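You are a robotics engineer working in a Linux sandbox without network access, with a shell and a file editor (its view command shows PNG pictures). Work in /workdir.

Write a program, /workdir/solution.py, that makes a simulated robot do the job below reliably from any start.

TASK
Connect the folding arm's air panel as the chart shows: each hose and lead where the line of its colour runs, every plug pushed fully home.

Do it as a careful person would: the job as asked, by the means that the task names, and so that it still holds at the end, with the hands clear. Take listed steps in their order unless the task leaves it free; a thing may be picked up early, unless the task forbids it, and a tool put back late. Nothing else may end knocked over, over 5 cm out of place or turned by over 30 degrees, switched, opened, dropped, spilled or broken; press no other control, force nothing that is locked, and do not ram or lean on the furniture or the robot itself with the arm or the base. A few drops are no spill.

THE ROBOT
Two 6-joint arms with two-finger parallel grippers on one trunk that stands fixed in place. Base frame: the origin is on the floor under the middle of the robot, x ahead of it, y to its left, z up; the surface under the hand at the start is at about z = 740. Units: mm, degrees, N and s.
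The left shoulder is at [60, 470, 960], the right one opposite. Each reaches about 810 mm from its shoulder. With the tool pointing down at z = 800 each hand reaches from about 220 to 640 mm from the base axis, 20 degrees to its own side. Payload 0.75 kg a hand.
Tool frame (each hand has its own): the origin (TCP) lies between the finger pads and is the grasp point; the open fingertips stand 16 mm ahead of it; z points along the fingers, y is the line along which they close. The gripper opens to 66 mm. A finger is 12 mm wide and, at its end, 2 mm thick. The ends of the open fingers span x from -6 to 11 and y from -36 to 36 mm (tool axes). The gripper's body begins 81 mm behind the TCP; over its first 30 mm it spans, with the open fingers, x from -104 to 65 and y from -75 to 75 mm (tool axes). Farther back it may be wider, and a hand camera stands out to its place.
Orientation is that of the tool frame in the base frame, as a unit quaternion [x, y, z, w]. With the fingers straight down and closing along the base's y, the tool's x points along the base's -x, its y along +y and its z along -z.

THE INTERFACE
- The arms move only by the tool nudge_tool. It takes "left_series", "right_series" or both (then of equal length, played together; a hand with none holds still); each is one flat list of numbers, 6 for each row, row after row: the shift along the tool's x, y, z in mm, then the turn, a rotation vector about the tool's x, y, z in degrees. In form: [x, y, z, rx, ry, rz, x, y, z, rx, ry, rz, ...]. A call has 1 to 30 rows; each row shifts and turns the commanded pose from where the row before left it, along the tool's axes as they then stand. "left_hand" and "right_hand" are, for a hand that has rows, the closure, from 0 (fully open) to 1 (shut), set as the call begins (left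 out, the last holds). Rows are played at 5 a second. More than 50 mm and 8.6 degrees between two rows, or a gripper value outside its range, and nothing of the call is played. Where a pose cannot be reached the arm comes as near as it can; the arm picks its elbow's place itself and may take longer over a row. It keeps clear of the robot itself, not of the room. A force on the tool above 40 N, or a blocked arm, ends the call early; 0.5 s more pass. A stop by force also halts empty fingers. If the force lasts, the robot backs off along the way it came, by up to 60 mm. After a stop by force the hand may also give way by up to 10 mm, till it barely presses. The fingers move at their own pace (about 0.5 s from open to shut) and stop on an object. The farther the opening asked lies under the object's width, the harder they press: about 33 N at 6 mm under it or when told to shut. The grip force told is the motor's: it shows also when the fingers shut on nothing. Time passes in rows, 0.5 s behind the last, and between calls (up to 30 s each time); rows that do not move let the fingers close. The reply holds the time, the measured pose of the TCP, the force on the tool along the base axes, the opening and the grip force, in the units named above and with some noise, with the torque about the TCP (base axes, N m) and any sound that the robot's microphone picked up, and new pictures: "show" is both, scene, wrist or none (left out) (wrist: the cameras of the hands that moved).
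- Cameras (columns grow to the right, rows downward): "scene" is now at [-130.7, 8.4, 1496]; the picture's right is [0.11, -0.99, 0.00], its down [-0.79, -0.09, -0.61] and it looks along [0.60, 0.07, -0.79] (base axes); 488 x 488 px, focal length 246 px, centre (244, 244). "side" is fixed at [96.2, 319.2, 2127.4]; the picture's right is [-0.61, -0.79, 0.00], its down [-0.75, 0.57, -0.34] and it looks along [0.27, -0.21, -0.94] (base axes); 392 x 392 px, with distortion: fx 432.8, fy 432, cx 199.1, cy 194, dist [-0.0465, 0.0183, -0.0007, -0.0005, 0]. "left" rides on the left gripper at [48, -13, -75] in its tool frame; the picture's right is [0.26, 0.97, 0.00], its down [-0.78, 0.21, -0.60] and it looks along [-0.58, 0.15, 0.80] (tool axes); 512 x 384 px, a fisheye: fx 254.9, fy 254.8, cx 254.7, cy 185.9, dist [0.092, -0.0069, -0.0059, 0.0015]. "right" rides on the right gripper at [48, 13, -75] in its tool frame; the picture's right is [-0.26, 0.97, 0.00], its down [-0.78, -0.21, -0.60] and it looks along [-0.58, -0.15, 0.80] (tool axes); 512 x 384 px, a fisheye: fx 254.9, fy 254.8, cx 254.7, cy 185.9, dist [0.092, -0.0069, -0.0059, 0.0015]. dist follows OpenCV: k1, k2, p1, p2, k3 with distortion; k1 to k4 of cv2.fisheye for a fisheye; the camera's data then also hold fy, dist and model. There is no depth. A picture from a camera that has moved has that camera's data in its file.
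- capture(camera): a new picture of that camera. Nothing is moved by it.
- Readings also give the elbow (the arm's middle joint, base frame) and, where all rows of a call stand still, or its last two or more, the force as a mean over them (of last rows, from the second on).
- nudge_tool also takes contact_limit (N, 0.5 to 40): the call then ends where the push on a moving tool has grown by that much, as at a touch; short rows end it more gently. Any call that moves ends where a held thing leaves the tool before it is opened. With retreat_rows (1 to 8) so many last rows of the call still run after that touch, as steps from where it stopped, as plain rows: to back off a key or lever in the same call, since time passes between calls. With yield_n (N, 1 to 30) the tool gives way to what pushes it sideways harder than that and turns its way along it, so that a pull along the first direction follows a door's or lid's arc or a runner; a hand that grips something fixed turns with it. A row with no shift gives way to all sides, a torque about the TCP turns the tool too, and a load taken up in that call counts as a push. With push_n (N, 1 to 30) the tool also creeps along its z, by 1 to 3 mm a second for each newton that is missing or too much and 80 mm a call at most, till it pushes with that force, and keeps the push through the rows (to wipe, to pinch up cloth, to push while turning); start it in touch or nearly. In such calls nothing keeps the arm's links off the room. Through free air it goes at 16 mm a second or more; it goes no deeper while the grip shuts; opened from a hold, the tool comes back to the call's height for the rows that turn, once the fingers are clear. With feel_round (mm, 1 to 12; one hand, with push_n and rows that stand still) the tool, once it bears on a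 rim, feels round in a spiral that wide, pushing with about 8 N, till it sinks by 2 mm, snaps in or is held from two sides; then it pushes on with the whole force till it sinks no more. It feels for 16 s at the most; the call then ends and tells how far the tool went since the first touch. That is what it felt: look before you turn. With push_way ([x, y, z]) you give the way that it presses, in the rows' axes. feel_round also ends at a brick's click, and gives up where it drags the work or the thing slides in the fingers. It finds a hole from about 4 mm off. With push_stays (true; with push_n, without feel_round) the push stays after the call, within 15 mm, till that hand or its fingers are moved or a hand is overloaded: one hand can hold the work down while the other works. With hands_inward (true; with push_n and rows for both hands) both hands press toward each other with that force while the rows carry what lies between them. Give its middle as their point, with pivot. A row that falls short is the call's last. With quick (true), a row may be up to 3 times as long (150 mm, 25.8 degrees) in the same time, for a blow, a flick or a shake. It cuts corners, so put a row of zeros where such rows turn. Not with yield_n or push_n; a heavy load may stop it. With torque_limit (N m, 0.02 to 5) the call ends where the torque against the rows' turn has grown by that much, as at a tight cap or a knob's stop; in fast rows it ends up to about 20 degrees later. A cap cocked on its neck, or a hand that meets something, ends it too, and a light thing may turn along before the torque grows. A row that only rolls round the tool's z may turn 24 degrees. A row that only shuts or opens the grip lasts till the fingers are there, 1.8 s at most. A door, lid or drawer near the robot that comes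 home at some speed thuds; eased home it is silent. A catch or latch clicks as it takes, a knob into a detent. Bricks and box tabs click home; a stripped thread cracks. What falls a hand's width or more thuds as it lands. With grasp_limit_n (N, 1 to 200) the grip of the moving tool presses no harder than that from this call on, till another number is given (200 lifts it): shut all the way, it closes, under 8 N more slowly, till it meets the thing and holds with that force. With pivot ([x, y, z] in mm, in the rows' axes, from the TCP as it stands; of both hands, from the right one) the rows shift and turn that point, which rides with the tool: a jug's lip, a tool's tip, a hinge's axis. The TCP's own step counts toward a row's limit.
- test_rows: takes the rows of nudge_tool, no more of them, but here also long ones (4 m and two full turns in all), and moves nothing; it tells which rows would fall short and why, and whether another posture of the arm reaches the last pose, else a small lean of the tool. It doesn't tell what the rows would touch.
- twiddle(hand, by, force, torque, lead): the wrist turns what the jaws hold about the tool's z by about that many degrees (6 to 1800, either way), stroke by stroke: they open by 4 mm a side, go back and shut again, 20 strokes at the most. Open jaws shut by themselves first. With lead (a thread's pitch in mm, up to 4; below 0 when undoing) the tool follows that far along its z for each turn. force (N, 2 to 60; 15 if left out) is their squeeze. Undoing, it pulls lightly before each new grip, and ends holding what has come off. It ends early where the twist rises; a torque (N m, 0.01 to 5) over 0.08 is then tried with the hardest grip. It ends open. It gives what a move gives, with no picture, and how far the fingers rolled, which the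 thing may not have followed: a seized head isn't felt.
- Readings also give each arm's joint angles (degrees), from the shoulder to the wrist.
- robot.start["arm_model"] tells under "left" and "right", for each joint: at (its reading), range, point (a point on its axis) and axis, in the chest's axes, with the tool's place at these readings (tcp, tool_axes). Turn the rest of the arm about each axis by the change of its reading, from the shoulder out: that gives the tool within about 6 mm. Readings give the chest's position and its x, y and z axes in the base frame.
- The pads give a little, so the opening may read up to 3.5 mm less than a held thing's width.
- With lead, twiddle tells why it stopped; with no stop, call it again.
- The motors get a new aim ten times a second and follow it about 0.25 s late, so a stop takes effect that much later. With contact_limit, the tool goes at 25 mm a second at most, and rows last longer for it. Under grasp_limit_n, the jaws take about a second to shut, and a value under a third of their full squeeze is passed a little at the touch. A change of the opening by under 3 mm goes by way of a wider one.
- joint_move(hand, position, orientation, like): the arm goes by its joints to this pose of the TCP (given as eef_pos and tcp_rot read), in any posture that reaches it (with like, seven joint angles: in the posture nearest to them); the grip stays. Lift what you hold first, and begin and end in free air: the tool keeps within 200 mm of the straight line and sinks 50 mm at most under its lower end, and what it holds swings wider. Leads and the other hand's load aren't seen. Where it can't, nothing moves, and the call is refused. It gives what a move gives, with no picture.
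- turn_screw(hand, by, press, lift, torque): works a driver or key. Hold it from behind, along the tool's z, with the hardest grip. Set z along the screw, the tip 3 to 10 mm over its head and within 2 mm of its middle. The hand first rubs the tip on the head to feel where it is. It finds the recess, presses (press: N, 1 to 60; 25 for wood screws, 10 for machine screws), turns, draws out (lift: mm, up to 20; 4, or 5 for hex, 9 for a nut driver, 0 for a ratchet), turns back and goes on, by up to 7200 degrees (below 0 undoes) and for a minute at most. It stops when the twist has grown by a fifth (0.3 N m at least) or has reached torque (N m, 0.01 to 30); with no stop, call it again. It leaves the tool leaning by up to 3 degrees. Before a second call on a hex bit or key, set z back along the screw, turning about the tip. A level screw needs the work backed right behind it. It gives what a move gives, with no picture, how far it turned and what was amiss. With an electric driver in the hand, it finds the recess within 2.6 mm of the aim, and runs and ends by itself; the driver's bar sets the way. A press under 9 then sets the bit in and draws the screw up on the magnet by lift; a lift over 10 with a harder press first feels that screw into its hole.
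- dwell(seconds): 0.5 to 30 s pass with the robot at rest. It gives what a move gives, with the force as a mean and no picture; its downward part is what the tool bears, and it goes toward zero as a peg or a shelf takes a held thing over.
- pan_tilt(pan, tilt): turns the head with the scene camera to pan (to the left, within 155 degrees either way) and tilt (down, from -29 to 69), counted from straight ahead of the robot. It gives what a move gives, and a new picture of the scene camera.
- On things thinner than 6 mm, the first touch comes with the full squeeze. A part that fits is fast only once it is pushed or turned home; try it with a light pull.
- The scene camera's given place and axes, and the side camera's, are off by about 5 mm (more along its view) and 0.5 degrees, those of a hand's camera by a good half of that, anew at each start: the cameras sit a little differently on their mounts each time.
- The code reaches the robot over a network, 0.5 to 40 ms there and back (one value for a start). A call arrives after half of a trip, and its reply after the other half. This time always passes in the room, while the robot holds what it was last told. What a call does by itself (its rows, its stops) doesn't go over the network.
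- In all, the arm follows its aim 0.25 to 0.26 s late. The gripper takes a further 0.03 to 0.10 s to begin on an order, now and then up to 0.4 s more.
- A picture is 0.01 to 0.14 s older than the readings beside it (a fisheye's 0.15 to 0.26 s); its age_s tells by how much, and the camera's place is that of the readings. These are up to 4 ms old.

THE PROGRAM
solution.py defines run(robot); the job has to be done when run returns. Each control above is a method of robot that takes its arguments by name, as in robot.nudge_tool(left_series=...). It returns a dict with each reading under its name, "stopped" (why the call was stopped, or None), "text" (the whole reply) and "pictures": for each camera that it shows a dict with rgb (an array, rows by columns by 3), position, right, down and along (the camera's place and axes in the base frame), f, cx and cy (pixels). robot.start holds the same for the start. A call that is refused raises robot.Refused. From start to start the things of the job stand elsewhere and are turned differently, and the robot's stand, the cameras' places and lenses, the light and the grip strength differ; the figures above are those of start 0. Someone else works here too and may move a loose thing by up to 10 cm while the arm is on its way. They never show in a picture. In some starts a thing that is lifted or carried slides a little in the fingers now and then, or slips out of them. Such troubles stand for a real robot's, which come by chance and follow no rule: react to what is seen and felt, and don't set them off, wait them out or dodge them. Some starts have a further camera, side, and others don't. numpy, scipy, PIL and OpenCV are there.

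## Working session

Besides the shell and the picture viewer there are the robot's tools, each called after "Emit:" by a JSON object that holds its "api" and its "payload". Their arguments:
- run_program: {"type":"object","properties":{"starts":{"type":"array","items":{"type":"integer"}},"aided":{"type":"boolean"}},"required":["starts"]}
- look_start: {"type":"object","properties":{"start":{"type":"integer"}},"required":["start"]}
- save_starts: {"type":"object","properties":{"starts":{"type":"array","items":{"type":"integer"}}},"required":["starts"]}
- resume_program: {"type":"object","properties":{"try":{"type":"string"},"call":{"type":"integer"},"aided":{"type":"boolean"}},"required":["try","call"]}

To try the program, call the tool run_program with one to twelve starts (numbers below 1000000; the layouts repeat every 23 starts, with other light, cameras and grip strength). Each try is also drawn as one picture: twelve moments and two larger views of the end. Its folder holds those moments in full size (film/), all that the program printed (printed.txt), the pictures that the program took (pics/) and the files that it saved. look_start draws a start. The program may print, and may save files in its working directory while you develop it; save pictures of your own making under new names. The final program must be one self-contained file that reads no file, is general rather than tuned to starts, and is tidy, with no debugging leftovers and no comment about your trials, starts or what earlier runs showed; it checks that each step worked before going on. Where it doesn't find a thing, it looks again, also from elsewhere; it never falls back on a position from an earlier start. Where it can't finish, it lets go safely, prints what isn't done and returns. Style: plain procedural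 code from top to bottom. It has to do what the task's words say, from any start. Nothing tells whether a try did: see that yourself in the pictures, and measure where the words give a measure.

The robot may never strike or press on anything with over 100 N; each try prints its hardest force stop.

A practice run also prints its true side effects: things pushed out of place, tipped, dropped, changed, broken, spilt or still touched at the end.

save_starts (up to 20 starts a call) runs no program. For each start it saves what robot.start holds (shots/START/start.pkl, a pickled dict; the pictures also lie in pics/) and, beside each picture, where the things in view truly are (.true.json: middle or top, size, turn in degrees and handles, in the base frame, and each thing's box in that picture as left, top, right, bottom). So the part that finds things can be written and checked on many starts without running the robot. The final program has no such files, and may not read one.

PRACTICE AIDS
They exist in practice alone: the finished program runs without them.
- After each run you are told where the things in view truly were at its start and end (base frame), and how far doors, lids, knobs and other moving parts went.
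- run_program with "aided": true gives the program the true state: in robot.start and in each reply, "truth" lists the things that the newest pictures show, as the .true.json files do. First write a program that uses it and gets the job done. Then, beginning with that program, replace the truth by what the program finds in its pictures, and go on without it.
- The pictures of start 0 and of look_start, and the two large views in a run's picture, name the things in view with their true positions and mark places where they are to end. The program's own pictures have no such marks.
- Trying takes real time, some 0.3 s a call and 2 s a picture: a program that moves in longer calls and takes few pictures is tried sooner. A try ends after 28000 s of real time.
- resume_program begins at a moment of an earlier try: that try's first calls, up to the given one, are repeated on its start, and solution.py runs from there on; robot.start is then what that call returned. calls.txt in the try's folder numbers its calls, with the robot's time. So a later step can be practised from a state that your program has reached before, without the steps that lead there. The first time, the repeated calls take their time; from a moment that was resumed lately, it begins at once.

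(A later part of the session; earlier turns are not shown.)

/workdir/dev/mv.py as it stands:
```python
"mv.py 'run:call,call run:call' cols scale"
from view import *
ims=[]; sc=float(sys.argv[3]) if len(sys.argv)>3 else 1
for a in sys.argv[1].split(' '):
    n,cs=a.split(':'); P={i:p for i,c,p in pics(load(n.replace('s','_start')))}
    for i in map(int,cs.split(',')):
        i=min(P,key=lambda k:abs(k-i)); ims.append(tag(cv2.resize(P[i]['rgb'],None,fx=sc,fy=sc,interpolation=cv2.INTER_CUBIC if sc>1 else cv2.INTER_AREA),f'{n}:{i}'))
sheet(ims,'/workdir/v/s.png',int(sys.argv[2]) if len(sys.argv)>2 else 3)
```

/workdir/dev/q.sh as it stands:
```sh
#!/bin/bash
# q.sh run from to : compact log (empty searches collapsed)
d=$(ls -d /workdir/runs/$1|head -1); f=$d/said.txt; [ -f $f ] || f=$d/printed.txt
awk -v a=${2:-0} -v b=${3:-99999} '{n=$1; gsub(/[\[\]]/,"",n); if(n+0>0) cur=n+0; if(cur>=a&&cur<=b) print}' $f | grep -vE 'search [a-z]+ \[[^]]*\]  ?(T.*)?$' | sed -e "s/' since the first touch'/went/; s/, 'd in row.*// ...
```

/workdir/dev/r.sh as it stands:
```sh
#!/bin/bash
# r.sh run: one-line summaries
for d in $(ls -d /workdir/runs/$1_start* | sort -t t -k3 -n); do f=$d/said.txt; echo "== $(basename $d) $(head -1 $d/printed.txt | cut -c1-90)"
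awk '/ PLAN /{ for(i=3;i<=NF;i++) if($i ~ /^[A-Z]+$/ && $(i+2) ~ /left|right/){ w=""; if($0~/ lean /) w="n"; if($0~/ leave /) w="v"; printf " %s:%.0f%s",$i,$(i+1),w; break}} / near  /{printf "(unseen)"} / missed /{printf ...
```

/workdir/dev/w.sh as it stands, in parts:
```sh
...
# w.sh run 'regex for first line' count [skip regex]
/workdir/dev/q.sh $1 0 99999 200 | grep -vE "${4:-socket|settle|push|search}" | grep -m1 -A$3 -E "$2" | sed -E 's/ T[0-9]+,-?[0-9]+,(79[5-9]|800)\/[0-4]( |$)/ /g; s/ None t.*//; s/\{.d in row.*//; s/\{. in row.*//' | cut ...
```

Emit:
{"api": "run_program", "payload": {"starts": [46,47,49,50,55,57,58,59,60,62,64,65], "aided": true}}

```text
start 46: the program ran to its end; ended at 664 s after 457 calls; force stops 0; side effects: none; picture: runs/024_start46/film.png
truly, at the start (base frame, mm): blue hose middle [403.0, 392.0, 743.0]; blue hose plug middle [339.0, 300.0, 747.0], turned 150.0 degrees; blue hose plug middle [383.0, 281.0, 747.0], turned 149.0 degrees; red hose middle [471.0, 469.0, 746.0]; red hose plug middle [476.0, 354.0, 747.0], turned -168.0 degrees; red hose plug middle [517.0, 370.0, 747.0], turned -170.0 degrees; green hose middle [297.0, -237.0, 743.0]; green hose plug middle [342.0, -133.0, 747.0], turned -32.0 degrees; green hose plug middle [381.0, -162.0, 747.0], turned -27.0 degrees; black lead middle [647.0, -289.0, 743.0]; black lead plug middle [594.0, -192.0, 746.0], turned 24.0 degrees; black lead plug middle [640.0, -179.0, 746.0], turned 32.0 degrees; yellow lead middle [550.0, 445.0, 745.0]; yellow lead plug middle [591.0, 344.0, 746.0], turned 34.0 degrees; yellow lead plug middle [633.0, 370.0, 746.0], turned 35.0 degrees
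truly, at the end (base frame, mm): blue hose middle [513.0, 162.0, 863.0]; blue hose plug middle [457.0, 122.0, 796.0], turned 126.0 degrees; blue hose plug middle [458.0, 200.0, 796.0], turned -165.0 degrees; red hose middle [538.0, 165.0, 834.0]; red hose plug middle [458.0, 74.0, 796.0], turned 114.0 degrees; red hose plug middle [580.0, 250.0, 796.0], turned -57.0 degrees; green hose middle [536.0, 91.0, 807.0]; green hose plug middle [458.0, 26.0, 796.0], turned 85.0 degrees; green hose plug middle [580.0, 136.0, 796.0], turned -64.0 degrees; black lead middle [560.0, -34.0, 829.0]; black lead plug middle [580.0, -46.0, 798.0], turned 113.0 degrees; black lead plug middle [459.0, -38.0, 799.0], turned -11.0 degrees; yellow lead middle [579.0, 128.0, 816.0]; yellow lead plug middle [580.0, -4.0, 798.0], turned 113.0 degrees; yellow lead plug middle [580.0, 193.0, 798.0], turned -171.0 degrees
All ten plugs are home.
real 639 sim 663.6 None

start 47: the program ran to its end; ended at 929 s after 656 calls; force stops 1, the hardest at 40 N; side effects: none; picture: runs/024_start47/film.png
truly, at the start (base frame, mm): blue hose middle [316.0, 298.0, 743.0]; blue hose plug middle [294.0, 188.0, 747.0], turned 175.0 degrees; blue hose plug middle [341.0, 189.0, 747.0], turned 176.0 degrees; red hose middle [484.0, 438.0, 743.0]; red hose plug middle [486.0, 326.0, 747.0], turned 21.0 degrees; red hose plug middle [533.0, 337.0, 747.0], turned 22.0 degrees; green hose middle [401.0, -220.0, 744.0]; green hose plug middle [326.0, -134.0, 747.0], turned 27.0 degrees; green hose plug middle [370.0, -114.0, 747.0], turned 46.0 degrees; black lead middle [450.0, -296.0, 743.0]; black lead plug middle [405.0, -195.0, 746.0], turned 18.0 degrees; black lead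 plug middle [452.0, -186.0, 746.0], turned 32.0 degrees; yellow lead middle [628.0, 387.0, 743.0]; yellow lead plug middle [661.0, 281.0, 746.0], turned 167.0 degrees; yellow lead plug middle [702.0, 305.0, 746.0], turned 137.0 degrees
truly, at the end (base frame, mm): blue hose middle [515.0, 110.0, 859.0]; blue hose plug middle [458.0, 72.0, 796.0], turned 117.0 degrees; blue hose plug middle [458.0, 149.0, 797.0], turned -167.0 degrees; red hose middle [530.0, 127.0, 821.0]; red hose plug middle [580.0, 200.0, 796.0], turned -36.0 degrees; red hose plug middle [458.0, 24.0, 796.0], turned -172.0 degrees; green hose middle [536.0, 23.0, 806.0]; green hose plug middle [458.0, -24.0, 796.0], turned 104.0 degrees; green hose plug middle [579.0, 86.0, 800.0], turned -144.0 degrees; black lead middle [555.0, -81.0, 859.0]; black lead plug middle [580.0, -96.0, 798.0], turned 106.0 degrees; black lead plug middle [457.0, -88.0, 799.0], turned -4.0 degrees; yellow lead middle [613.0, 43.0, 853.0]; yellow lead plug middle [580.0, -54.0, 798.0], turned 120.0 degrees; yellow lead plug middle [580.0, 143.0, 798.0], turned -179.0 degrees
All ten plugs are home.
real 805 sim 929.2 1, the hardest at 40 N

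start 49: the program ran to its end; ended at 564 s after 386 calls; force stops 0; side effects: none; picture: runs/024_start49/film.png
truly, at the start (base frame, mm): blue hose middle [399.0, 446.0, 743.0]; blue hose plug middle [398.0, 334.0, 747.0], turned -174.0 degrees; blue hose plug middle [445.0, 343.0, 747.0], turned -174.0 degrees; red hose middle [542.0, 417.0, 743.0]; red hose plug middle [501.0, 311.0, 747.0], turned -1.0 degrees; red hose plug middle [549.0, 304.0, 747.0], turned 0.0 degrees; green hose middle [434.0, -299.0, 743.0]; green hose plug middle [403.0, -191.0, 747.0], turned 8.0 degrees; green hose plug middle [451.0, -187.0, 747.0], turned 13.0 degrees; black lead middle [597.0, -323.0, 743.0]; black lead plug middle [576.0, -214.0, 746.0], turned 6.0 degrees; black lead plug middle [624.0, -215.0, 746.0], turned 14.0 degrees; yellow lead middle [674.0, 388.0, 743.0]; yellow lead plug middle [603.0, 304.0, 746.0], turned 110.0 degrees; yellow lead plug middle [646.0, 281.0, 746.0], turned 80.0 degrees
truly, at the end (base frame, mm): blue hose middle [515.0, 114.0, 858.0]; blue hose plug middle [458.0, 72.0, 796.0], turned 96.0 degrees; blue hose plug middle [458.0, 150.0, 796.0], turned -164.0 degrees; red hose middle [529.0, 106.0, 870.0]; red hose plug middle [458.0, 24.0, 797.0], turned 112.0 degrees; red hose plug middle [580.0, 200.0, 796.0], turned -172.0 degrees; green hose middle [530.0, 36.0, 806.0]; green hose plug middle [458.0, -24.0, 796.0], turned 99.0 degrees; green hose plug middle [579.0, 86.0, 796.0], turned -37.0 degrees; black lead middle [553.0, -109.0, 813.0]; black lead plug middle [580.0, -97.0, 799.0], turned 120.0 degrees; black lead plug middle [459.0, -88.0, 798.0], turned -12.0 degrees; yellow lead middle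 [613.0, 41.0, 857.0]; yellow lead plug middle [579.0, -53.0, 799.0], turned 86.0 degrees; yellow lead plug middle [580.0, 142.0, 799.0], turned -166.0 degrees
All ten plugs are home.
real 520 sim 564.4 None

start 50: the program ran to its end; ended at 593 s after 414 calls; force stops 0; side effects: none; picture: runs/024_start50/film.png
truly, at the start (base frame, mm): blue hose middle [261.0, 278.0, 743.0]; blue hose plug middle [308.0, 175.0, 747.0], turned -149.0 degrees; blue hose plug middle [347.0, 204.0, 747.0], turned -148.0 degrees; red hose middle [424.0, 408.0, 743.0]; red hose plug middle [457.0, 300.0, 747.0], turned 37.0 degrees; red hose plug middle [499.0, 324.0, 747.0], turned 38.0 degrees; green hose middle [386.0, -242.0, 743.0]; green hose plug middle [321.0, -151.0, 747.0], turned 27.0 degrees; green hose plug middle [365.0, -132.0, 747.0], turned 33.0 degrees; black lead middle [516.0, -346.0, 743.0]; black lead plug middle [502.0, -237.0, 746.0], turned 3.0 degrees; black lead plug middle [550.0, -241.0, 746.0], turned 11.0 degrees; yellow lead middle [629.0, 398.0, 743.0]; yellow lead plug middle [670.0, 295.0, 746.0], turned 171.0 degrees; yellow lead plug middle [710.0, 322.0, 746.0], turned 141.0 degrees; chart middle [781.0, -44.0, 873.0], turned -104.0 degrees
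truly, at the end (base frame, mm): blue hose middle [490.0, 118.0, 887.0]; blue hose plug middle [457.0, 72.0, 796.0], turned 109.0 degrees; blue hose plug middle [458.0, 150.0, 796.0], turned -165.0 degrees; red hose middle [502.0, 127.0, 847.0]; red hose plug middle [458.0, 24.0, 796.0], turned 107.0 degrees; red hose plug middle [580.0, 200.0, 796.0], turned -176.0 degrees; green hose middle [545.0, 22.0, 810.0]; green hose plug middle [458.0, -24.0, 797.0], turned 102.0 degrees; green hose plug middle [580.0, 86.0, 796.0], turned -139.0 degrees; black lead middle [560.0, -94.0, 819.0]; black lead plug middle [580.0, -96.0, 798.0], turned 124.0 degrees; black lead plug middle [458.0, -88.0, 798.0], turned -3.0 degrees; yellow lead middle [613.0, 40.0, 856.0]; yellow lead plug middle [580.0, -54.0, 798.0], turned 73.0 degrees; yellow lead plug middle [580.0, 143.0, 798.0], turned -177.0 degrees
All ten plugs are home.
real 535 sim 592.6 None

start 55: the program ran to its end; ended at 549 s after 363 calls; force stops 0; side effects: none; picture: runs/024_start55/film.png
truly, at the start (base frame, mm): blue hose middle [381.0, 312.0, 743.0]; blue hose plug middle [318.0, 219.0, 747.0], turned 152.0 degrees; blue hose plug middle [362.0, 201.0, 747.0], turned 153.0 degrees; red hose middle [508.0, 436.0, 744.0]; red hose plug middle [472.0, 327.0, 747.0], turned 167.0 degrees; red hose plug middle [512.0, 327.0, 747.0], turned 169.0 degrees; green hose middle [402.0, -320.0, 743.0]; green hose plug middle [346.0, -223.0, 747.0], turned 22.0 degrees; green hose plug middle [392.0, -208.0, 747.0], turned 27.0 degrees; black lead middle [493.0, -334.0, 743.0]; black lead plug middle [477.0, -224.0, 746.0], turned 4.0 degrees; black lead plug middle [525.0,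 -228.0, 746.0], turned 12.0 degrees; yellow lead middle [572.0, 416.0, 744.0]; yellow lead plug middle [599.0, 306.0, 746.0], turned -158.0 degrees; yellow lead plug middle [633.0, 330.0, 746.0], turned -157.0 degrees
truly, at the end (base frame, mm): blue hose middle [512.0, 117.0, 864.0]; blue hose plug middle [458.0, 72.0, 796.0], turned 112.0 degrees; blue hose plug middle [458.0, 150.0, 796.0], turned -169.0 degrees; red hose middle [530.0, 105.0, 868.0]; red hose plug middle [458.0, 24.0, 796.0], turned 105.0 degrees; red hose plug middle [580.0, 200.0, 796.0], turned -174.0 degrees; green hose middle [538.0, 41.0, 804.0]; green hose plug middle [458.0, -24.0, 796.0], turned 99.0 degrees; green hose plug middle [580.0, 86.0, 797.0], turned -85.0 degrees; black lead middle [544.0, -116.0, 810.0]; black lead plug middle [581.0, -95.0, 799.0], turned 123.0 degrees; black lead plug middle [458.0, -88.0, 799.0], turned 1.0 degrees; yellow lead middle [613.0, 43.0, 854.0]; yellow lead plug middle [579.0, -53.0, 799.0], turned 84.0 degrees; yellow lead plug middle [580.0, 143.0, 798.0], turned -174.0 degrees
All ten plugs are home.
real 499 sim 549.5 None

start 57: the program ran to its end; ended at 566 s after 377 calls; force stops 0; side effects: none; picture: runs/024_start57/film.png
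truly, at the start (base frame, mm): blue hose middle [265.0, 369.0, 743.0]; blue hose plug middle [294.0, 260.0, 747.0], turned -159.0 degrees; blue hose plug middle [337.0, 282.0, 747.0], turned -158.0 degrees; red hose middle [546.0, 435.0, 743.0]; red hose plug middle [487.0, 335.0, 747.0], turned 32.0 degrees; red hose plug middle [531.0, 327.0, 747.0], turned -18.0 degrees; green hose middle [427.0, -310.0, 745.0]; green hose plug middle [386.0, -204.0, 747.0], turned 11.0 degrees; green hose plug middle [438.0, -197.0, 747.0], turned 3.0 degrees; black lead middle [471.0, -306.0, 743.0]; black lead plug middle [512.0, -197.0, 746.0], turned -21.0 degrees; black lead plug middle [544.0, -234.0, 746.0], turned 146.0 degrees; yellow lead middle [654.0, 392.0, 743.0]; yellow lead plug middle [634.0, 286.0, 746.0], turned 18.0 degrees; yellow lead plug middle [683.0, 283.0, 746.0], turned 164.0 degrees
truly, at the end (base frame, mm): blue hose middle [511.0, 118.0, 868.0]; blue hose plug middle [458.0, 72.0, 796.0], turned 133.0 degrees; blue hose plug middle [458.0, 150.0, 796.0], turned -164.0 degrees; red hose middle [532.0, 131.0, 811.0]; red hose plug middle [458.0, 24.0, 796.0], turned 107.0 degrees; red hose plug middle [580.0, 200.0, 796.0], turned -172.0 degrees; green hose middle [549.0, 16.0, 824.0]; green hose plug middle [458.0, -24.0, 796.0], turned 100.0 degrees; green hose plug middle [579.0, 86.0, 797.0], turned -73.0 degrees; black lead middle [558.0, -96.0, 820.0]; black lead plug middle [580.0, -96.0, 798.0], turned 123.0 degrees; black lead plug middle [458.0, -88.0, 798.0], turned -9.0 degrees; yellow lead middle [617.0, 41.0, 851.0]; yellow lead plug middle [580.0, -54.0, 798.0], turned 88.0 degrees; yellow lead plug middle [580.0, 143.0, 798.0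], turned -166.0 degrees
All ten plugs are home.
real 508 sim 566.4 None

start 58: the program ran to its end; ended at 655 s after 449 calls; force stops 0; side effects: none; picture: runs/024_start58/film.png
truly, at the start (base frame, mm): blue hose middle [391.0, 341.0, 743.0]; blue hose plug middle [323.0, 251.0, 747.0], turned 149.0 degrees; blue hose plug middle [367.0, 231.0, 747.0], turned 150.0 degrees; red hose middle [506.0, 460.0, 743.0]; red hose plug middle [471.0, 353.0, 747.0], turned 1.0 degrees; red hose plug middle [518.0, 348.0, 747.0], turned 3.0 degrees; green hose middle [441.0, -333.0, 743.0]; green hose plug middle [390.0, -233.0, 747.0], turned 19.0 degrees; green hose plug middle [436.0, -221.0, 747.0], turned 24.0 degrees; black lead middle [557.0, -338.0, 743.0]; black lead plug middle [575.0, -229.0, 746.0], turned -14.0 degrees; black lead plug middle [620.0, -247.0, 746.0], turned -6.0 degrees; yellow lead middle [682.0, 445.0, 743.0]; yellow lead plug middle [604.0, 367.0, 746.0], turned 105.0 degrees; yellow lead plug middle [645.0, 341.0, 746.0], turned 75.0 degrees
truly, at the end (base frame, mm): blue hose middle [514.0, 117.0, 858.0]; blue hose plug middle [457.0, 72.0, 797.0], turned 123.0 degrees; blue hose plug middle [458.0, 150.0, 796.0], turned -164.0 degrees; red hose middle [503.0, 141.0, 831.0]; red hose plug middle [458.0, 24.0, 796.0], turned 105.0 degrees; red hose plug middle [580.0, 200.0, 797.0], turned -167.0 degrees; green hose middle [535.0, 40.0, 804.0]; green hose plug middle [458.0, -24.0, 796.0], turned 97.0 degrees; green hose plug middle [579.0, 86.0, 796.0], turned -89.0 degrees; black lead middle [545.0, -111.0, 806.0]; black lead plug middle [580.0, -97.0, 798.0], turned 130.0 degrees; black lead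 plug middle [458.0, -88.0, 798.0], turned -9.0 degrees; yellow lead middle [613.0, 44.0, 855.0]; yellow lead plug middle [579.0, -53.0, 799.0], turned 70.0 degrees; yellow lead plug middle [580.0, 143.0, 798.0], turned -171.0 degrees
All ten plugs are home.
real 590 sim 654.5 None

start 59: the program ran to its end; ended at 561 s after 376 calls; force stops 0; side effects: none; picture: runs/024_start59/film.png
truly, at the start (base frame, mm): blue hose middle [250.0, 335.0, 743.0]; blue hose plug middle [290.0, 229.0, 747.0], turned -153.0 degrees; blue hose plug middle [330.0, 255.0, 747.0], turned -152.0 degrees; red hose middle [444.0, 456.0, 743.0]; red hose plug middle [430.0, 345.0, 747.0], turned 12.0 degrees; red hose plug middle [478.0, 349.0, 747.0], turned 14.0 degrees; green hose middle [237.0, -186.0, 743.0]; green hose plug middle [275.0, -81.0, 747.0], turned -28.0 degrees; green hose plug middle [316.0, -106.0, 747.0], turned -23.0 degrees; black lead middle [483.0, -287.0, 743.0]; black lead plug middle [510.0, -180.0, 746.0], turned -19.0 degrees; black lead plug middle [553.0, -202.0, 746.0], turned -11.0 degrees; yellow lead middle [574.0, 437.0, 743.0]; yellow lead plug middle [567.0, 327.0, 746.0], turned 146.0 degrees; yellow lead plug middle [614.0, 333.0, 746.0], turned 116.0 degrees
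truly, at the end (base frame, mm): blue hose middle [504.0, 116.0, 877.0]; blue hose plug middle [457.0, 72.0, 796.0], turned 127.0 degrees; blue hose plug middle [458.0, 150.0, 796.0], turned -160.0 degrees; red hose middle [500.0, 140.0, 836.0]; red hose plug middle [458.0, 24.0, 796.0], turned 108.0 degrees; red hose plug middle [580.0, 200.0, 796.0], turned -163.0 degrees; green hose middle [537.0, 41.0, 806.0]; green hose plug middle [458.0, -24.0, 796.0], turned 97.0 degrees; green hose plug middle [579.0, 86.0, 797.0], turned -68.0 degrees; black lead middle [532.0, -102.0, 899.0]; black lead plug middle [580.0, -96.0, 798.0], turned 108.0 degrees; black lead plug middle [458.0, -88.0, 798.0], turned 3.0 degrees; yellow lead middle [616.0, 43.0, 849.0]; yellow lead plug middle [579.0, -54.0, 799.0], turned 88.0 degrees; yellow lead plug middle [580.0, 143.0, 798.0], turned -179.0 degrees
All ten plugs are home.
real 505 sim 561.1 None

start 60: the program ran to its end; ended at 542 s after 363 calls; force stops 0; side effects: none; picture: runs/024_start60/film.png
truly, at the start (base frame, mm): blue hose middle [331.0, 381.0, 743.0]; blue hose plug middle [379.0, 279.0, 747.0], turned -149.0 degrees; blue hose plug middle [417.0, 308.0, 747.0], turned -148.0 degrees; red hose middle [478.0, 448.0, 743.0]; red hose plug middle [471.0, 336.0, 747.0], turned 16.0 degrees; red hose plug middle [519.0, 342.0, 747.0], turned 17.0 degrees; green hose middle [282.0, -189.0, 743.0]; green hose plug middle [281.0, -76.0, 747.0], turned -8.0 degrees; green hose plug middle [328.0, -86.0, 747.0], turned -2.0 degrees; black lead middle [617.0, -301.0, 743.0]; black lead plug middle [580.0, -197.0, 746.0], turned 15.0 degrees; black lead plug middle [628.0, -191.0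, 746.0], turned 23.0 degrees; yellow lead middle [582.0, 400.0, 743.0]; yellow lead plug middle [564.0, 291.0, 746.0], turned 140.0 degrees; yellow lead plug middle [612.0, 293.0, 746.0], turned 111.0 degrees
truly, at the end (base frame, mm): blue hose middle [513.0, 115.0, 862.0]; blue hose plug middle [458.0, 72.0, 796.0], turned 115.0 degrees; blue hose plug middle [458.0, 150.0, 796.0], turned -175.0 degrees; red hose middle [529.0, 128.0, 808.0]; red hose plug middle [457.0, 24.0, 796.0], turned 108.0 degrees; red hose plug middle [580.0, 200.0, 797.0], turned -177.0 degrees; green hose middle [549.0, 12.0, 850.0]; green hose plug middle [458.0, -24.0, 796.0], turned 104.0 degrees; green hose plug middle [579.0, 86.0, 797.0], turned -77.0 degrees; black lead middle [556.0, -78.0, 830.0]; black lead plug middle [580.0, -96.0, 798.0], turned 129.0 degrees; black lead plug middle [458.0, -88.0, 799.0], turned -8.0 degrees; yellow lead middle [617.0, 42.0, 848.0]; yellow lead plug middle [580.0, -54.0, 798.0], turned 70.0 degrees; yellow lead plug middle [580.0, 143.0, 799.0], turned -176.0 degrees
All ten plugs are home.
real 481 sim 542.1 None

start 62: the program ran to its end; ended at 540 s after 368 calls; force stops 0; side effects: none; picture: runs/024_start62/film.png
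truly, at the start (base frame, mm): blue hose middle [423.0, 440.0, 743.0]; blue hose plug middle [394.0, 331.0, 747.0], turned 171.0 degrees; blue hose plug middle [442.0, 329.0, 747.0], turned 172.0 degrees; red hose middle [520.0, 434.0, 743.0]; red hose plug middle [495.0, 325.0, 747.0], turned 7.0 degrees; red hose plug middle [543.0, 324.0, 747.0], turned 8.0 degrees; green hose middle [395.0, -223.0, 744.0]; green hose plug middle [329.0, -131.0, 747.0], turned -157.0 degrees; green hose plug middle [373.0, -112.0, 747.0], turned -157.0 degrees; black lead middle [423.0, -305.0, 743.0]; black lead plug middle [450.0, -198.0, 746.0], turned -18.0 degrees; black lead plug middle [493.0, -220.0, 746.0], turned -3.0 degrees; yellow lead middle [648.0, 433.0, 743.0]; yellow lead plug middle [655.0, 322.0, 746.0], turned 153.0 degrees; yellow lead plug middle [701.0, 335.0, 746.0], turned 123.0 degrees
truly, at the end (base frame, mm): blue hose middle [514.0, 118.0, 862.0]; blue hose plug middle [458.0, 72.0, 797.0], turned 117.0 degrees; blue hose plug middle [458.0, 150.0, 796.0], turned -162.0 degrees; red hose middle [498.0, 138.0, 848.0]; red hose plug middle [458.0, 24.0, 796.0], turned 108.0 degrees; red hose plug middle [580.0, 200.0, 797.0], turned -169.0 degrees; green hose middle [557.0, 7.0, 823.0]; green hose plug middle [458.0, -24.0, 796.0], turned 87.0 degrees; green hose plug middle [579.0, 86.0, 796.0], turned -100.0 degrees; black lead middle [562.0, -80.0, 854.0]; black lead plug middle [580.0, -96.0, 798.0], turned 103.0 degrees; black lead plug middle [458.0, -88.0, 799.0], turned 4.0 degrees; yellow lead middle [611.0, 43.0, 861.0]; yellow lead plug middle [580.0, -54.0, 798.0], turned 91.0 degrees; yellow lead plug middle [580.0, 143.0, 798.0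], turned -167.0 degrees
All ten plugs are home.
real 484 sim 540.5 None

start 64: the program ran to its end; ended at 562 s after 399 calls; force stops 0; side effects: none; picture: runs/024_start64/film.png
truly, at the start (base frame, mm): blue hose middle [444.0, 408.0, 744.0]; blue hose plug middle [369.0, 329.0, 747.0], turned -27.0 degrees; blue hose plug middle [410.0, 296.0, 747.0], turned -28.0 degrees; red hose middle [478.0, 416.0, 744.0]; red hose plug middle [462.0, 299.0, 748.0], turned -172.0 degrees; red hose plug middle [514.0, 313.0, 747.0], turned 8.0 degrees; green hose middle [395.0, -287.0, 743.0]; green hose plug middle [336.0, -192.0, 747.0], turned 23.0 degrees; green hose plug middle [382.0, -176.0, 747.0], turned 29.0 degrees; black lead middle [614.0, -346.0, 743.0]; black lead plug middle [571.0, -244.0, 746.0], turned 18.0 degrees; black lead plug middle [618.0, -236.0, 746.0], turned 26.0 degrees; yellow lead middle [694.0, 410.0, 743.0]; yellow lead plug middle [629.0, 321.0, 746.0], turned 113.0 degrees; yellow lead plug middle [673.0, 301.0, 746.0], turned 84.0 degrees
truly, at the end (base frame, mm): blue hose middle [520.0, 115.0, 840.0]; blue hose plug middle [458.0, 72.0, 796.0], turned -85.0 degrees; blue hose plug middle [458.0, 150.0, 796.0], turned 5.0 degrees; red hose middle [510.0, 141.0, 819.0]; red hose plug middle [457.0, 24.0, 796.0], turned 125.0 degrees; red hose plug middle [580.0, 200.0, 797.0], turned -175.0 degrees; green hose middle [550.0, 10.0, 839.0]; green hose plug middle [458.0, -24.0, 797.0], turned 85.0 degrees; green hose plug middle [579.0, 86.0, 796.0], turned -71.0 degrees; black lead middle [533.0, -80.0, 898.0]; black lead plug middle [580.0, -97.0, 798.0], turned 126.0 degrees; black lead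 plug middle [458.0, -88.0, 799.0], turned 4.0 degrees; yellow lead middle [614.0, 45.0, 854.0]; yellow lead plug middle [579.0, -53.0, 799.0], turned 90.0 degrees; yellow lead plug middle [579.0, 143.0, 799.0], turned -173.0 degrees
All ten plugs are home.
real 516 sim 561.9 None

start 65: the program ran to its end; ended at 570 s after 384 calls; force stops 0; side effects: none; picture: runs/024_start65/film.png
truly, at the start (base frame, mm): blue hose middle [297.0, 315.0, 743.0]; blue hose plug middle [308.0, 203.0, 747.0], turned -168.0 degrees; blue hose plug middle [353.0, 217.0, 747.0], turned -168.0 degrees; red hose middle [537.0, 419.0, 743.0]; red hose plug middle [497.0, 313.0, 747.0], turned -1.0 degrees; red hose plug middle [544.0, 306.0, 747.0], turned 0.0 degrees; green hose middle [397.0, -299.0, 743.0]; green hose plug middle [351.0, -196.0, 747.0], turned 16.0 degrees; green hose plug middle [398.0, -186.0, 747.0], turned 21.0 degrees; black lead middle [627.0, -288.0, 743.0]; black lead plug middle [546.0, -212.0, 746.0], turned 42.0 degrees; black lead plug middle [586.0, -185.0, 746.0], turned 50.0 degrees; yellow lead middle [652.0, 416.0, 743.0]; yellow lead plug middle [602.0, 317.0, 746.0], turned 123.0 degrees; yellow lead plug middle [649.0, 305.0, 746.0], turned 93.0 degrees
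truly, at the end (base frame, mm): blue hose middle [508.0, 118.0, 871.0]; blue hose plug middle [458.0, 72.0, 796.0], turned 105.0 degrees; blue hose plug middle [458.0, 150.0, 796.0], turned -173.0 degrees; red hose middle [525.0, 109.0, 871.0]; red hose plug middle [458.0, 24.0, 796.0], turned 105.0 degrees; red hose plug middle [580.0, 200.0, 796.0], turned -169.0 degrees; green hose middle [539.0, 31.0, 868.0]; green hose plug middle [458.0, -24.0, 796.0], turned 100.0 degrees; green hose plug middle [579.0, 86.0, 796.0], turned -75.0 degrees; black lead middle [532.0, -81.0, 898.0]; black lead plug middle [580.0, -96.0, 798.0], turned 127.0 degrees; black lead plug middle [458.0, -88.0, 798.0], turned 2.0 degrees; yellow lead middle [564.0, 21.0, 812.0]; yellow lead plug middle [580.0, -54.0, 798.0], turned 90.0 degrees; yellow lead plug middle [580.0, 142.0, 798.0], turned 180.0 degrees
All ten plugs are home.
real 507 sim 569.6 None
```

```bash
cd /workdir/dev; ./r.sh 024; ./q.sh 024_start47 0 9999 170 | grep -nE "UP|green|gre[0-9]|heard|limit|blocked" | sed -E 's/ None t.*//' | cut -c1-170 | tail -50
```

```text
== 024_start46 All ten plugs are home.
 SW:2. HOME:10(miss) HOME:13(miss) HOME:12. B:4. UP:17 UP:24. DOWN:11. stand(pop) REDO. A:17n A:10. COIL:6. ARM:3. OUT:1. P:6. CHECK
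== 024_start47 All ten plugs are home.
 SW:5. HOME:35v HOME:35v HOME:17 HOME:35v HOME:18 HOME:35v stand(pop) REDO. HOME:18 HOME:12. B:2. UP:7....! stand DOWN:16. DOWN:3(miss) DOWN:6... A:2. COIL:2. ARM:4. OUT:2. P:4. CHECK
== 024_start49 All ten plugs are home.
 SW:6. HOME:14. B:2. UP:15. DOWN:3. A:4. COIL:4. ARM:2... OUT:1. P:4. CHECK
== 024_start50 All ten plugs are home.
 SW:5. HOME:16. B:2. UP:4. DOWN:3. A:4. COIL:2. ARM:2... OUT:3(miss) OUT:3. P:3. CHECK
== 024_start55 All ten plugs are home.
 SW:2. HOME:13. B:2. UP:24. DOWN:6. A:5. COIL:2. ARM:5. OUT:2. P:3. CHECK
== 024_start57 All ten plugs are home.
 SW:7. HOME:17. B:2. UP:24. DOWN:4. A:20n. COIL:2. ARM:2. OUT:2. P:4. CHECK
== 024_start58 All ten plugs are home.
 SW:7. HOME:20 HOME:22n HOME:17. B:2. UP:13 UP:17. DOWN:2.... A:3. COIL:2. ARM:2... OUT:1. P:2. CHECK
== 024_start59 All ten plugs are home.
 SW:3. HOME:17. B:5. UP:24. DOWN:2. A:3. COIL:2.. ARM:2. OUT:3. P:2. CHECK
== 024_start60 All ten plugs are home.
 SW:4. HOME:16. B:3. UP:14. DOWN:3. A:4. COIL:4. ARM:2. OUT:2. P:4. CHECK
== 024_start62 All ten plugs are home.
 SW:5. HOME:15. B:2. UP:3. DOWN:2. A:3. COIL:4. ARM:5. OUT:1. P:3. CHECK
== 024_start64 All ten plugs are home.
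 SW:7 SW:11. HOME:15. B:2. UP:23n. DOWN:3. A:4... COIL:4. ARM:3. OUT:1. P:5. CHECK
== 024_start65 All ten plugs are home.
 SW:6. HOME:14. B:2. UP:18(slip)(miss) UP:18. DOWN:3. A:5. COIL:5 COIL:6. ARM:2. OUT:2. P:3. CHECK
5:45 table gre324.5,-139.6,747.8 h113 r-0 s0.68 gre370.1,-111.0,747.8 h113 r1 s0.66
24: [72] None {'heard': 'snap'}
60: [165] None {'heard': 'pop'}
72: [180] None {'heard': 'snap'}
101: [235] None {'heard': 'snap'}
103:243 search green [ 348. -127. 740.] gre326.0,-138.0,747.3 h114 r0 s0.78 gre369.5,-118.7,748.2 h114 r-1 s0.77 T326,-134,747/90 T370,-114,747/90
104:243 PLAN gre326.0,-138.0,747.3 h114 r0 s0.78 B 1.7 right (0, 0, 37) straight
105:245 near gre324.9,-137.8,747.3 h114 r-0 s0.73 T326,-134,747/90 T370,-114,747/90
106:247 over gre324.5,-138.3,747.4 h114 r0 s0.76
118: [267] None {'heard': 'snap'}
120:275 search green [300. 29. 740.] gre376.3,232.5,747.2 h114 r1 s0.65 T458,-24,796/0 T367,234,748/90
121:275 PLAN gre376.3,232.5,747.2 h114 r1 s0.65 UP 7.3 left (-38, 0, 45) straight
122:277 near gre373.7,233.7,747.4 h114 r1 s0.80 T458,-24,796/0 T367,234,748/90
123:280 over gre372.7,232.8,748.7 h114 r0 s0.73
126:286 plug in UP left cost 1.8 -4.0
167: [345] the force on the tool passed its limit at 40 N (the readings are from {'d in row 2 (left hand)': 'the force on the tool passed its limit at 40 N (the readings 
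169:349 STANDING green UP left -4.0 2.0 T458,-24,796/0 T582,86,804/5
246: [492] None {'heard': 'snap'}
262: [520] None {'heard': 'snap'}
280: [553] None {'heard': 'snap'}
296: [580] None {'heard': 'snap'}
313: [613] None {'heard': 'snap'}
329: [640] None {'heard': 'snap'}
```

```bash
cd /workdir/dev; ./q.sh 024_start47 286 372 170 | grep -vE "settle" | sed -E 's/ None t.*//' | awk '/push/{printf "%s:%s@%s ",$1,$3,$4; next}{print ""; print}' | cut -c1-150 | grep .; python3 mv.py "024s47:289,291,303,323,352,646,649" 4 0.75
```

```text
286 held along 29.5 perp -6.4 y -0.6 a 45.1 s0.77 o13.7 T373,237,799/90 Ta46
286 plug in UP left cost 1.8 -4.0
288 held along 30.0 perp -6.3 y -0.1 a 45.7 s0.69 o13.7 T581,84,851/1
288 socket [-0.6 1.4 0.6] 2 True
290 held along 30.2 perp -6.1 y 0.2 a 44.8 s0.70 o13.7 T580,86,825/1
290 socket [-0.4 1.7 -0.8] 3 True
293 dab [ 0.3 -0.2 3.3]
295:9@21.2 296:13@18.7 297:16@17.6 298:19@17.5 299:22@17.4 300:25@15.0 301:28@15.0 302:31@14.4 
306 held along 29.1 perp -5.9 y -0.5 a 37.5 s0.67 o13.7 T577,86,801/7
306 socket [-0.8 1.9 0.5] 1 False
309 dab [ 1.4 -0.1 6. ]
311:9@26.9 312:13@26.9 313:16@27.0 
317 held along 29.1 perp -4.9 y -0.6 a 34.7 s0.73 o13.7 T579,87,826/3
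317 socket [-0.2 2.1 -0.5] 3 True
320 dab [0.2 1.1 3.2]
322:9@19.9 323:13@19.7 324:16@18.4 325:19@18.0 326:22@17.5 327:25@16.1 328:28@14.8 329:31@4.7 
333 held along 20.8 perp -11.1 y -0.5 a 28.8 s0.52 o13.7 T577,87,803/7
333 socket [-0.8 2. 0.4] 1 False
336 dab [-1. -1.3 1.4]
338:9@16.8 339:13@16.5 340:16@11.6 341:19@10.7 342:22@9.0 343:25@8.8 344:28@8.3 
 [345] the force on the tool passed its limit at 40 N (the readings are from {'d in row 2 (left hand)': 'the force on the tool passed its limit at 40 
345:31@4.1 
349 STANDING green UP left -4.0 2.0 T458,-24,796/0 T582,86,804/5
355 gripped 13.3 F[-9. 8. 4.]
356:9@11.2 357:13@10.9 358:16@10.9 359:19@10.6 360:22@7.0 361:25@6.8 362:28@6.6 363:31@5.9 
369 search red [497. 327. 740.] red484.2,252.5,746.7 h106 r1 s0.56 T484,253,748/88 T580,-98,794/75
371 search red [550. 420. 740.] red485.6,252.9,746.7 h104 r1 s0.69 T484,253,748/88 T580,-98,794/75
```

View /workdir/v/s.png

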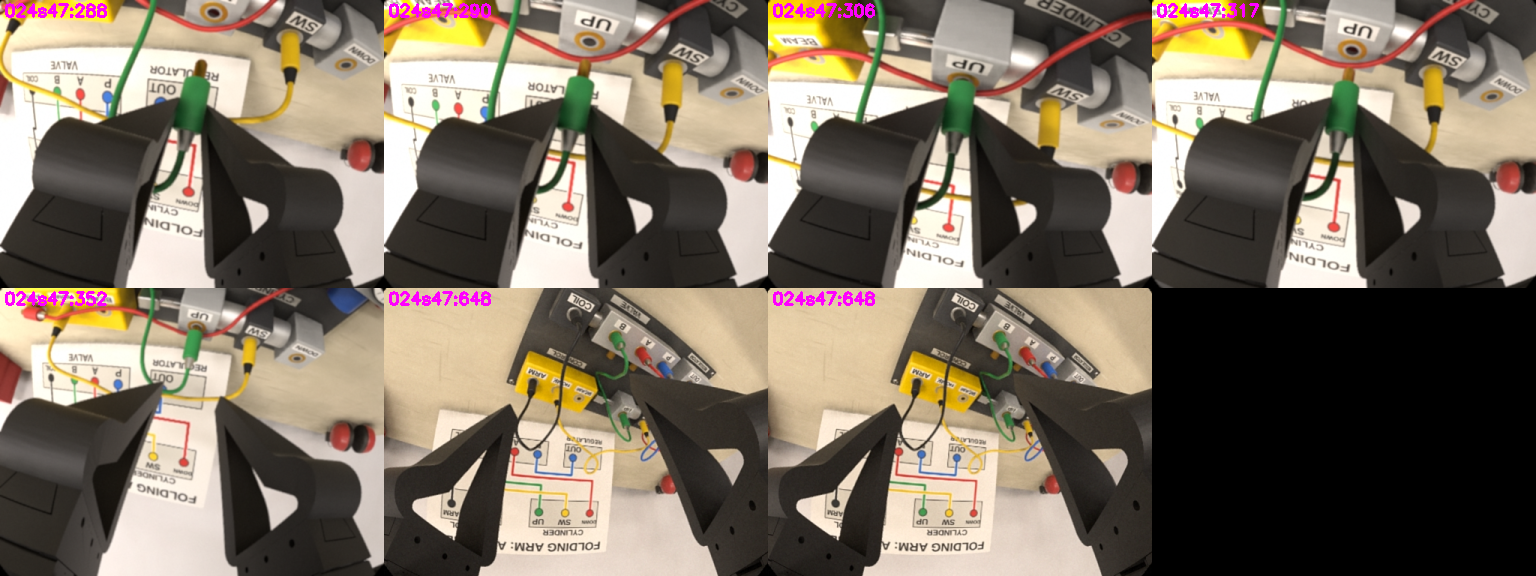

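```bash
cd /workdir/dev; ./q.sh 024_start47 72 240 170 | grep -vE "settle|push|socket|dab" | sed -E 's/ T[0-9]+,-?[0-9]+,(79[5-9]|800)\/[0-4]( |$)/ /g; s/ None t.*//' | cut -c1-140; python3 mv.py "024s47:79,81,97,117,139,187,215,237" 4 0.75
```

```text
 [72] None {'heard': 'snap'}
78 search yellow [609. 303. 740.] yel596.9,345.1,746.8 h106 r0 s0.56 T595,348,747/90 
78 PLAN yel596.9,345.1,746.8 h106 r0 s0.56 HOME 35.2 left (180, 0, 22) leave yel590.0,342.0,746.4 h90 r0 s0.00 t 128.8
81 near yel598.3,342.3,744.5 h107 r0 s0.91 T595,348,747/90 
83 over yel598.3,342.3,746.4 h107 r0 s0.81
86 down [-0.1 -0.8 1. ] F[-3. 1. 7.]
89 held along 10.9 perp 10.1 y 0.7 a -111.9 s0.81 o11.5 T594,349,792/91 Ta70
92 set down [ 0.9 0. -0.2] F[-8. 2. 6.] T587,347,747/90 
97 search yellow [590. 340. 740.] yel584.9,343.8,745.2 h115 r-2 s0.58 T583,346,747/90 
97 PLAN yel584.9,343.8,745.2 h115 r-2 s0.58 HOME 35.1 left (180, 0, 29) leave yel590.0,342.0,746.4 h90 r0 s0.00 t 157.9
100 near yel585.6,340.2,747.0 h115 r2 s0.85 T583,346,747/90 
102 over yel586.5,339.9,746.4 h115 r0 s0.79
105 down [0.9 0.2 0.8] F[-5. -1. 6.]
108 held along 8.6 perp 10.4 y 0.8 a -117.3 s0.78 o11.5 T584,349,793/90 Ta62
111 set down [-0.3 -0.4 -1.1] F[-3. 1. 9.] T586,347,747/92 
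116 search yellow [590. 340. 740.] yel586.3,344.6,745.5 h114 r-4 s0.58 T584,346,747/90 
116 PLAN yel586.3,344.6,745.5 h114 r-4 s0.58 HOME 17.3 left (-38, 12, 37) straight
118 near yel589.4,344.1,747.0 h115 r-0 s0.87 T584,346,747/90 
118 PLAN yel589.4,344.1,747.0 h115 r-0 s0.87 HOME 35.3 left (180, 0, 5) leave yel590.5,341.9,746.4 h75 r0 s0.00 t 193.2
121 near yel586.5,341.6,743.2 h115 r-1 s0.79 T584,346,747/90 
123 over yel587.3,341.2,746.2 h116 r-7 s0.71
126 down [-0.5 -0.6 1.1] F[-0. 1. 6.]
129 held along 11.9 perp 10.7 y 0.4 a -102.1 s0.74 o11.5 T585,347,796/90 Ta78
132 set down [ 0.3 -1.1 -0.3] F[-3. 1. 8.] T586,345,747/90 
137 search yellow [590. 340. 740.] yel580.3,345.3,745.1 h115 r-3 s0.61 T578,346,746/90 
137 PLAN yel580.3,345.3,745.1 h115 r-3 s0.61 HOME 17.6 left (-38, 12, 37) straight
139 near yel584.1,343.9,747.3 h115 r-0 s0.87 T578,346,746/90 
139 PLAN yel584.1,343.9,747.3 h115 r-0 s0.87 HOME 35.4 left (180, 0, 37) leave yel590.0,342.0,746.4 h90 r0 s0.00 t 228.3
142 near yel581.3,340.1,745.9 h115 r1 s0.81 T578,346,746/90 
144 over yel581.4,340.3,746.4 h114 r0 s0.76
147 down [-0.1 -1.8 0.6] F[2. 1. 2.]
150 held along 8.6 perp 9.0 y 0.7 a -125.8 s0.87 o11.2 T580,347,796/90 Ta53
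153 set down [ 0.1 -0.4 -0.8] F[-4. 1. 6.] T587,347,747/91 
156 STANDING yellow SW left 8.0 0.9 T583,347,747/90 
161 gripped 11.5 F[-10. 7. 5.]
 [165] None {'heard': 'pop'}
165 twist 37.2 [-4.6, 4.4, -0.8] pop
165 REDO yellow SW pop 11.5
166 plug in SW left cost 0.9 8.0
166 trail [537.5 360. 0. ] 18.0 0.13673660433467022 0.5188417216276415
171 held along 27.4 perp -6.2 y -0.2 a 48.6 s0.72 o11.5 T580,142,848/4
173 held along 27.5 perp -6.3 y -0.2 a 48.2 s0.80 o11.5 T580,141,823/0
 [180] None {'heard': 'snap'}
186 search yellow [550. 301. 740.] yel541.2,359.2,745.9 h122 r0 s0.51 T540,361,747/90 
186 PLAN yel541.2,359.2,745.9 h122 r0 s0.51 HOME 17.9 left (-38, 12, 37) straight
188 near yel544.8,359.4,746.1 h119 r-2 s0.89 T540,361,747/90 
190 over yel543.9,359.2,746.4 h119 r0 s0.80
193 down [-0.9 -0. 3.1] F[ 5. -3. 8.]
196 held along 24.0 perp -11.1 y -1.0 a 72.4 s0.78 o11.8 T540,365,798/102 Ta72
199 set down [ 0.5 -1. 2. ] F[ 2. -0. 7.] T605,304,749/90 
202 held along 24.9 perp -5.8 y -0.3 a 61.2 s0.66 o12.6 T609,306,756/110 Ta62
202 held along 24.8 perp -5.8 y -0.3 a 61.4 s0.66 o12.6 T609,306,756/110 Ta62
203 caged F[ 4. -3. -5.]
206 held along 38.2 perp -4.8 y -0.5 a 39.6 s0.69 o11.8 T617,314,797/85 Ta39
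206 plug in HOME left cost inf -180.0
209 set down [ 2.8 -0.9 4.3] F[-6. 4. 8.] T607,346,750/87 
214 search yellow [610. 340. 740.] yel607.9,344.8,746.2 h72 r0 s0.71 T604,347,747/90 
214 PLAN yel607.9,344.8,746.2 h72 r0 s0.71 HOME 11.5 left (-38, 0, 37) straight
216 near yel610.6,343.7,746.4 h73 r-1 s0.88 T604,347,747/90 
218 over yel609.6,343.4,746.7 h73 r-0 s0.84
221 down [0.3 0.3 1.7] F[-7. 4. 9.]
224 held along 28.3 perp -11.7 y 0.1 a 53.6 s0.53 o11.5 T611,348,796/90 Ta52
224 plug in HOME left cost 5.5 -32.0
226 held along 29.3 perp -10.8 y -0.6 a 51.5 s0.67 o11.5 T577,-55,845/1
228 held along 29.2 perp -11.3 y -0.6 a 53.4 s0.63 o11.5 T581,-55,820/2
 [235] None {'heard': 'snap'}
```

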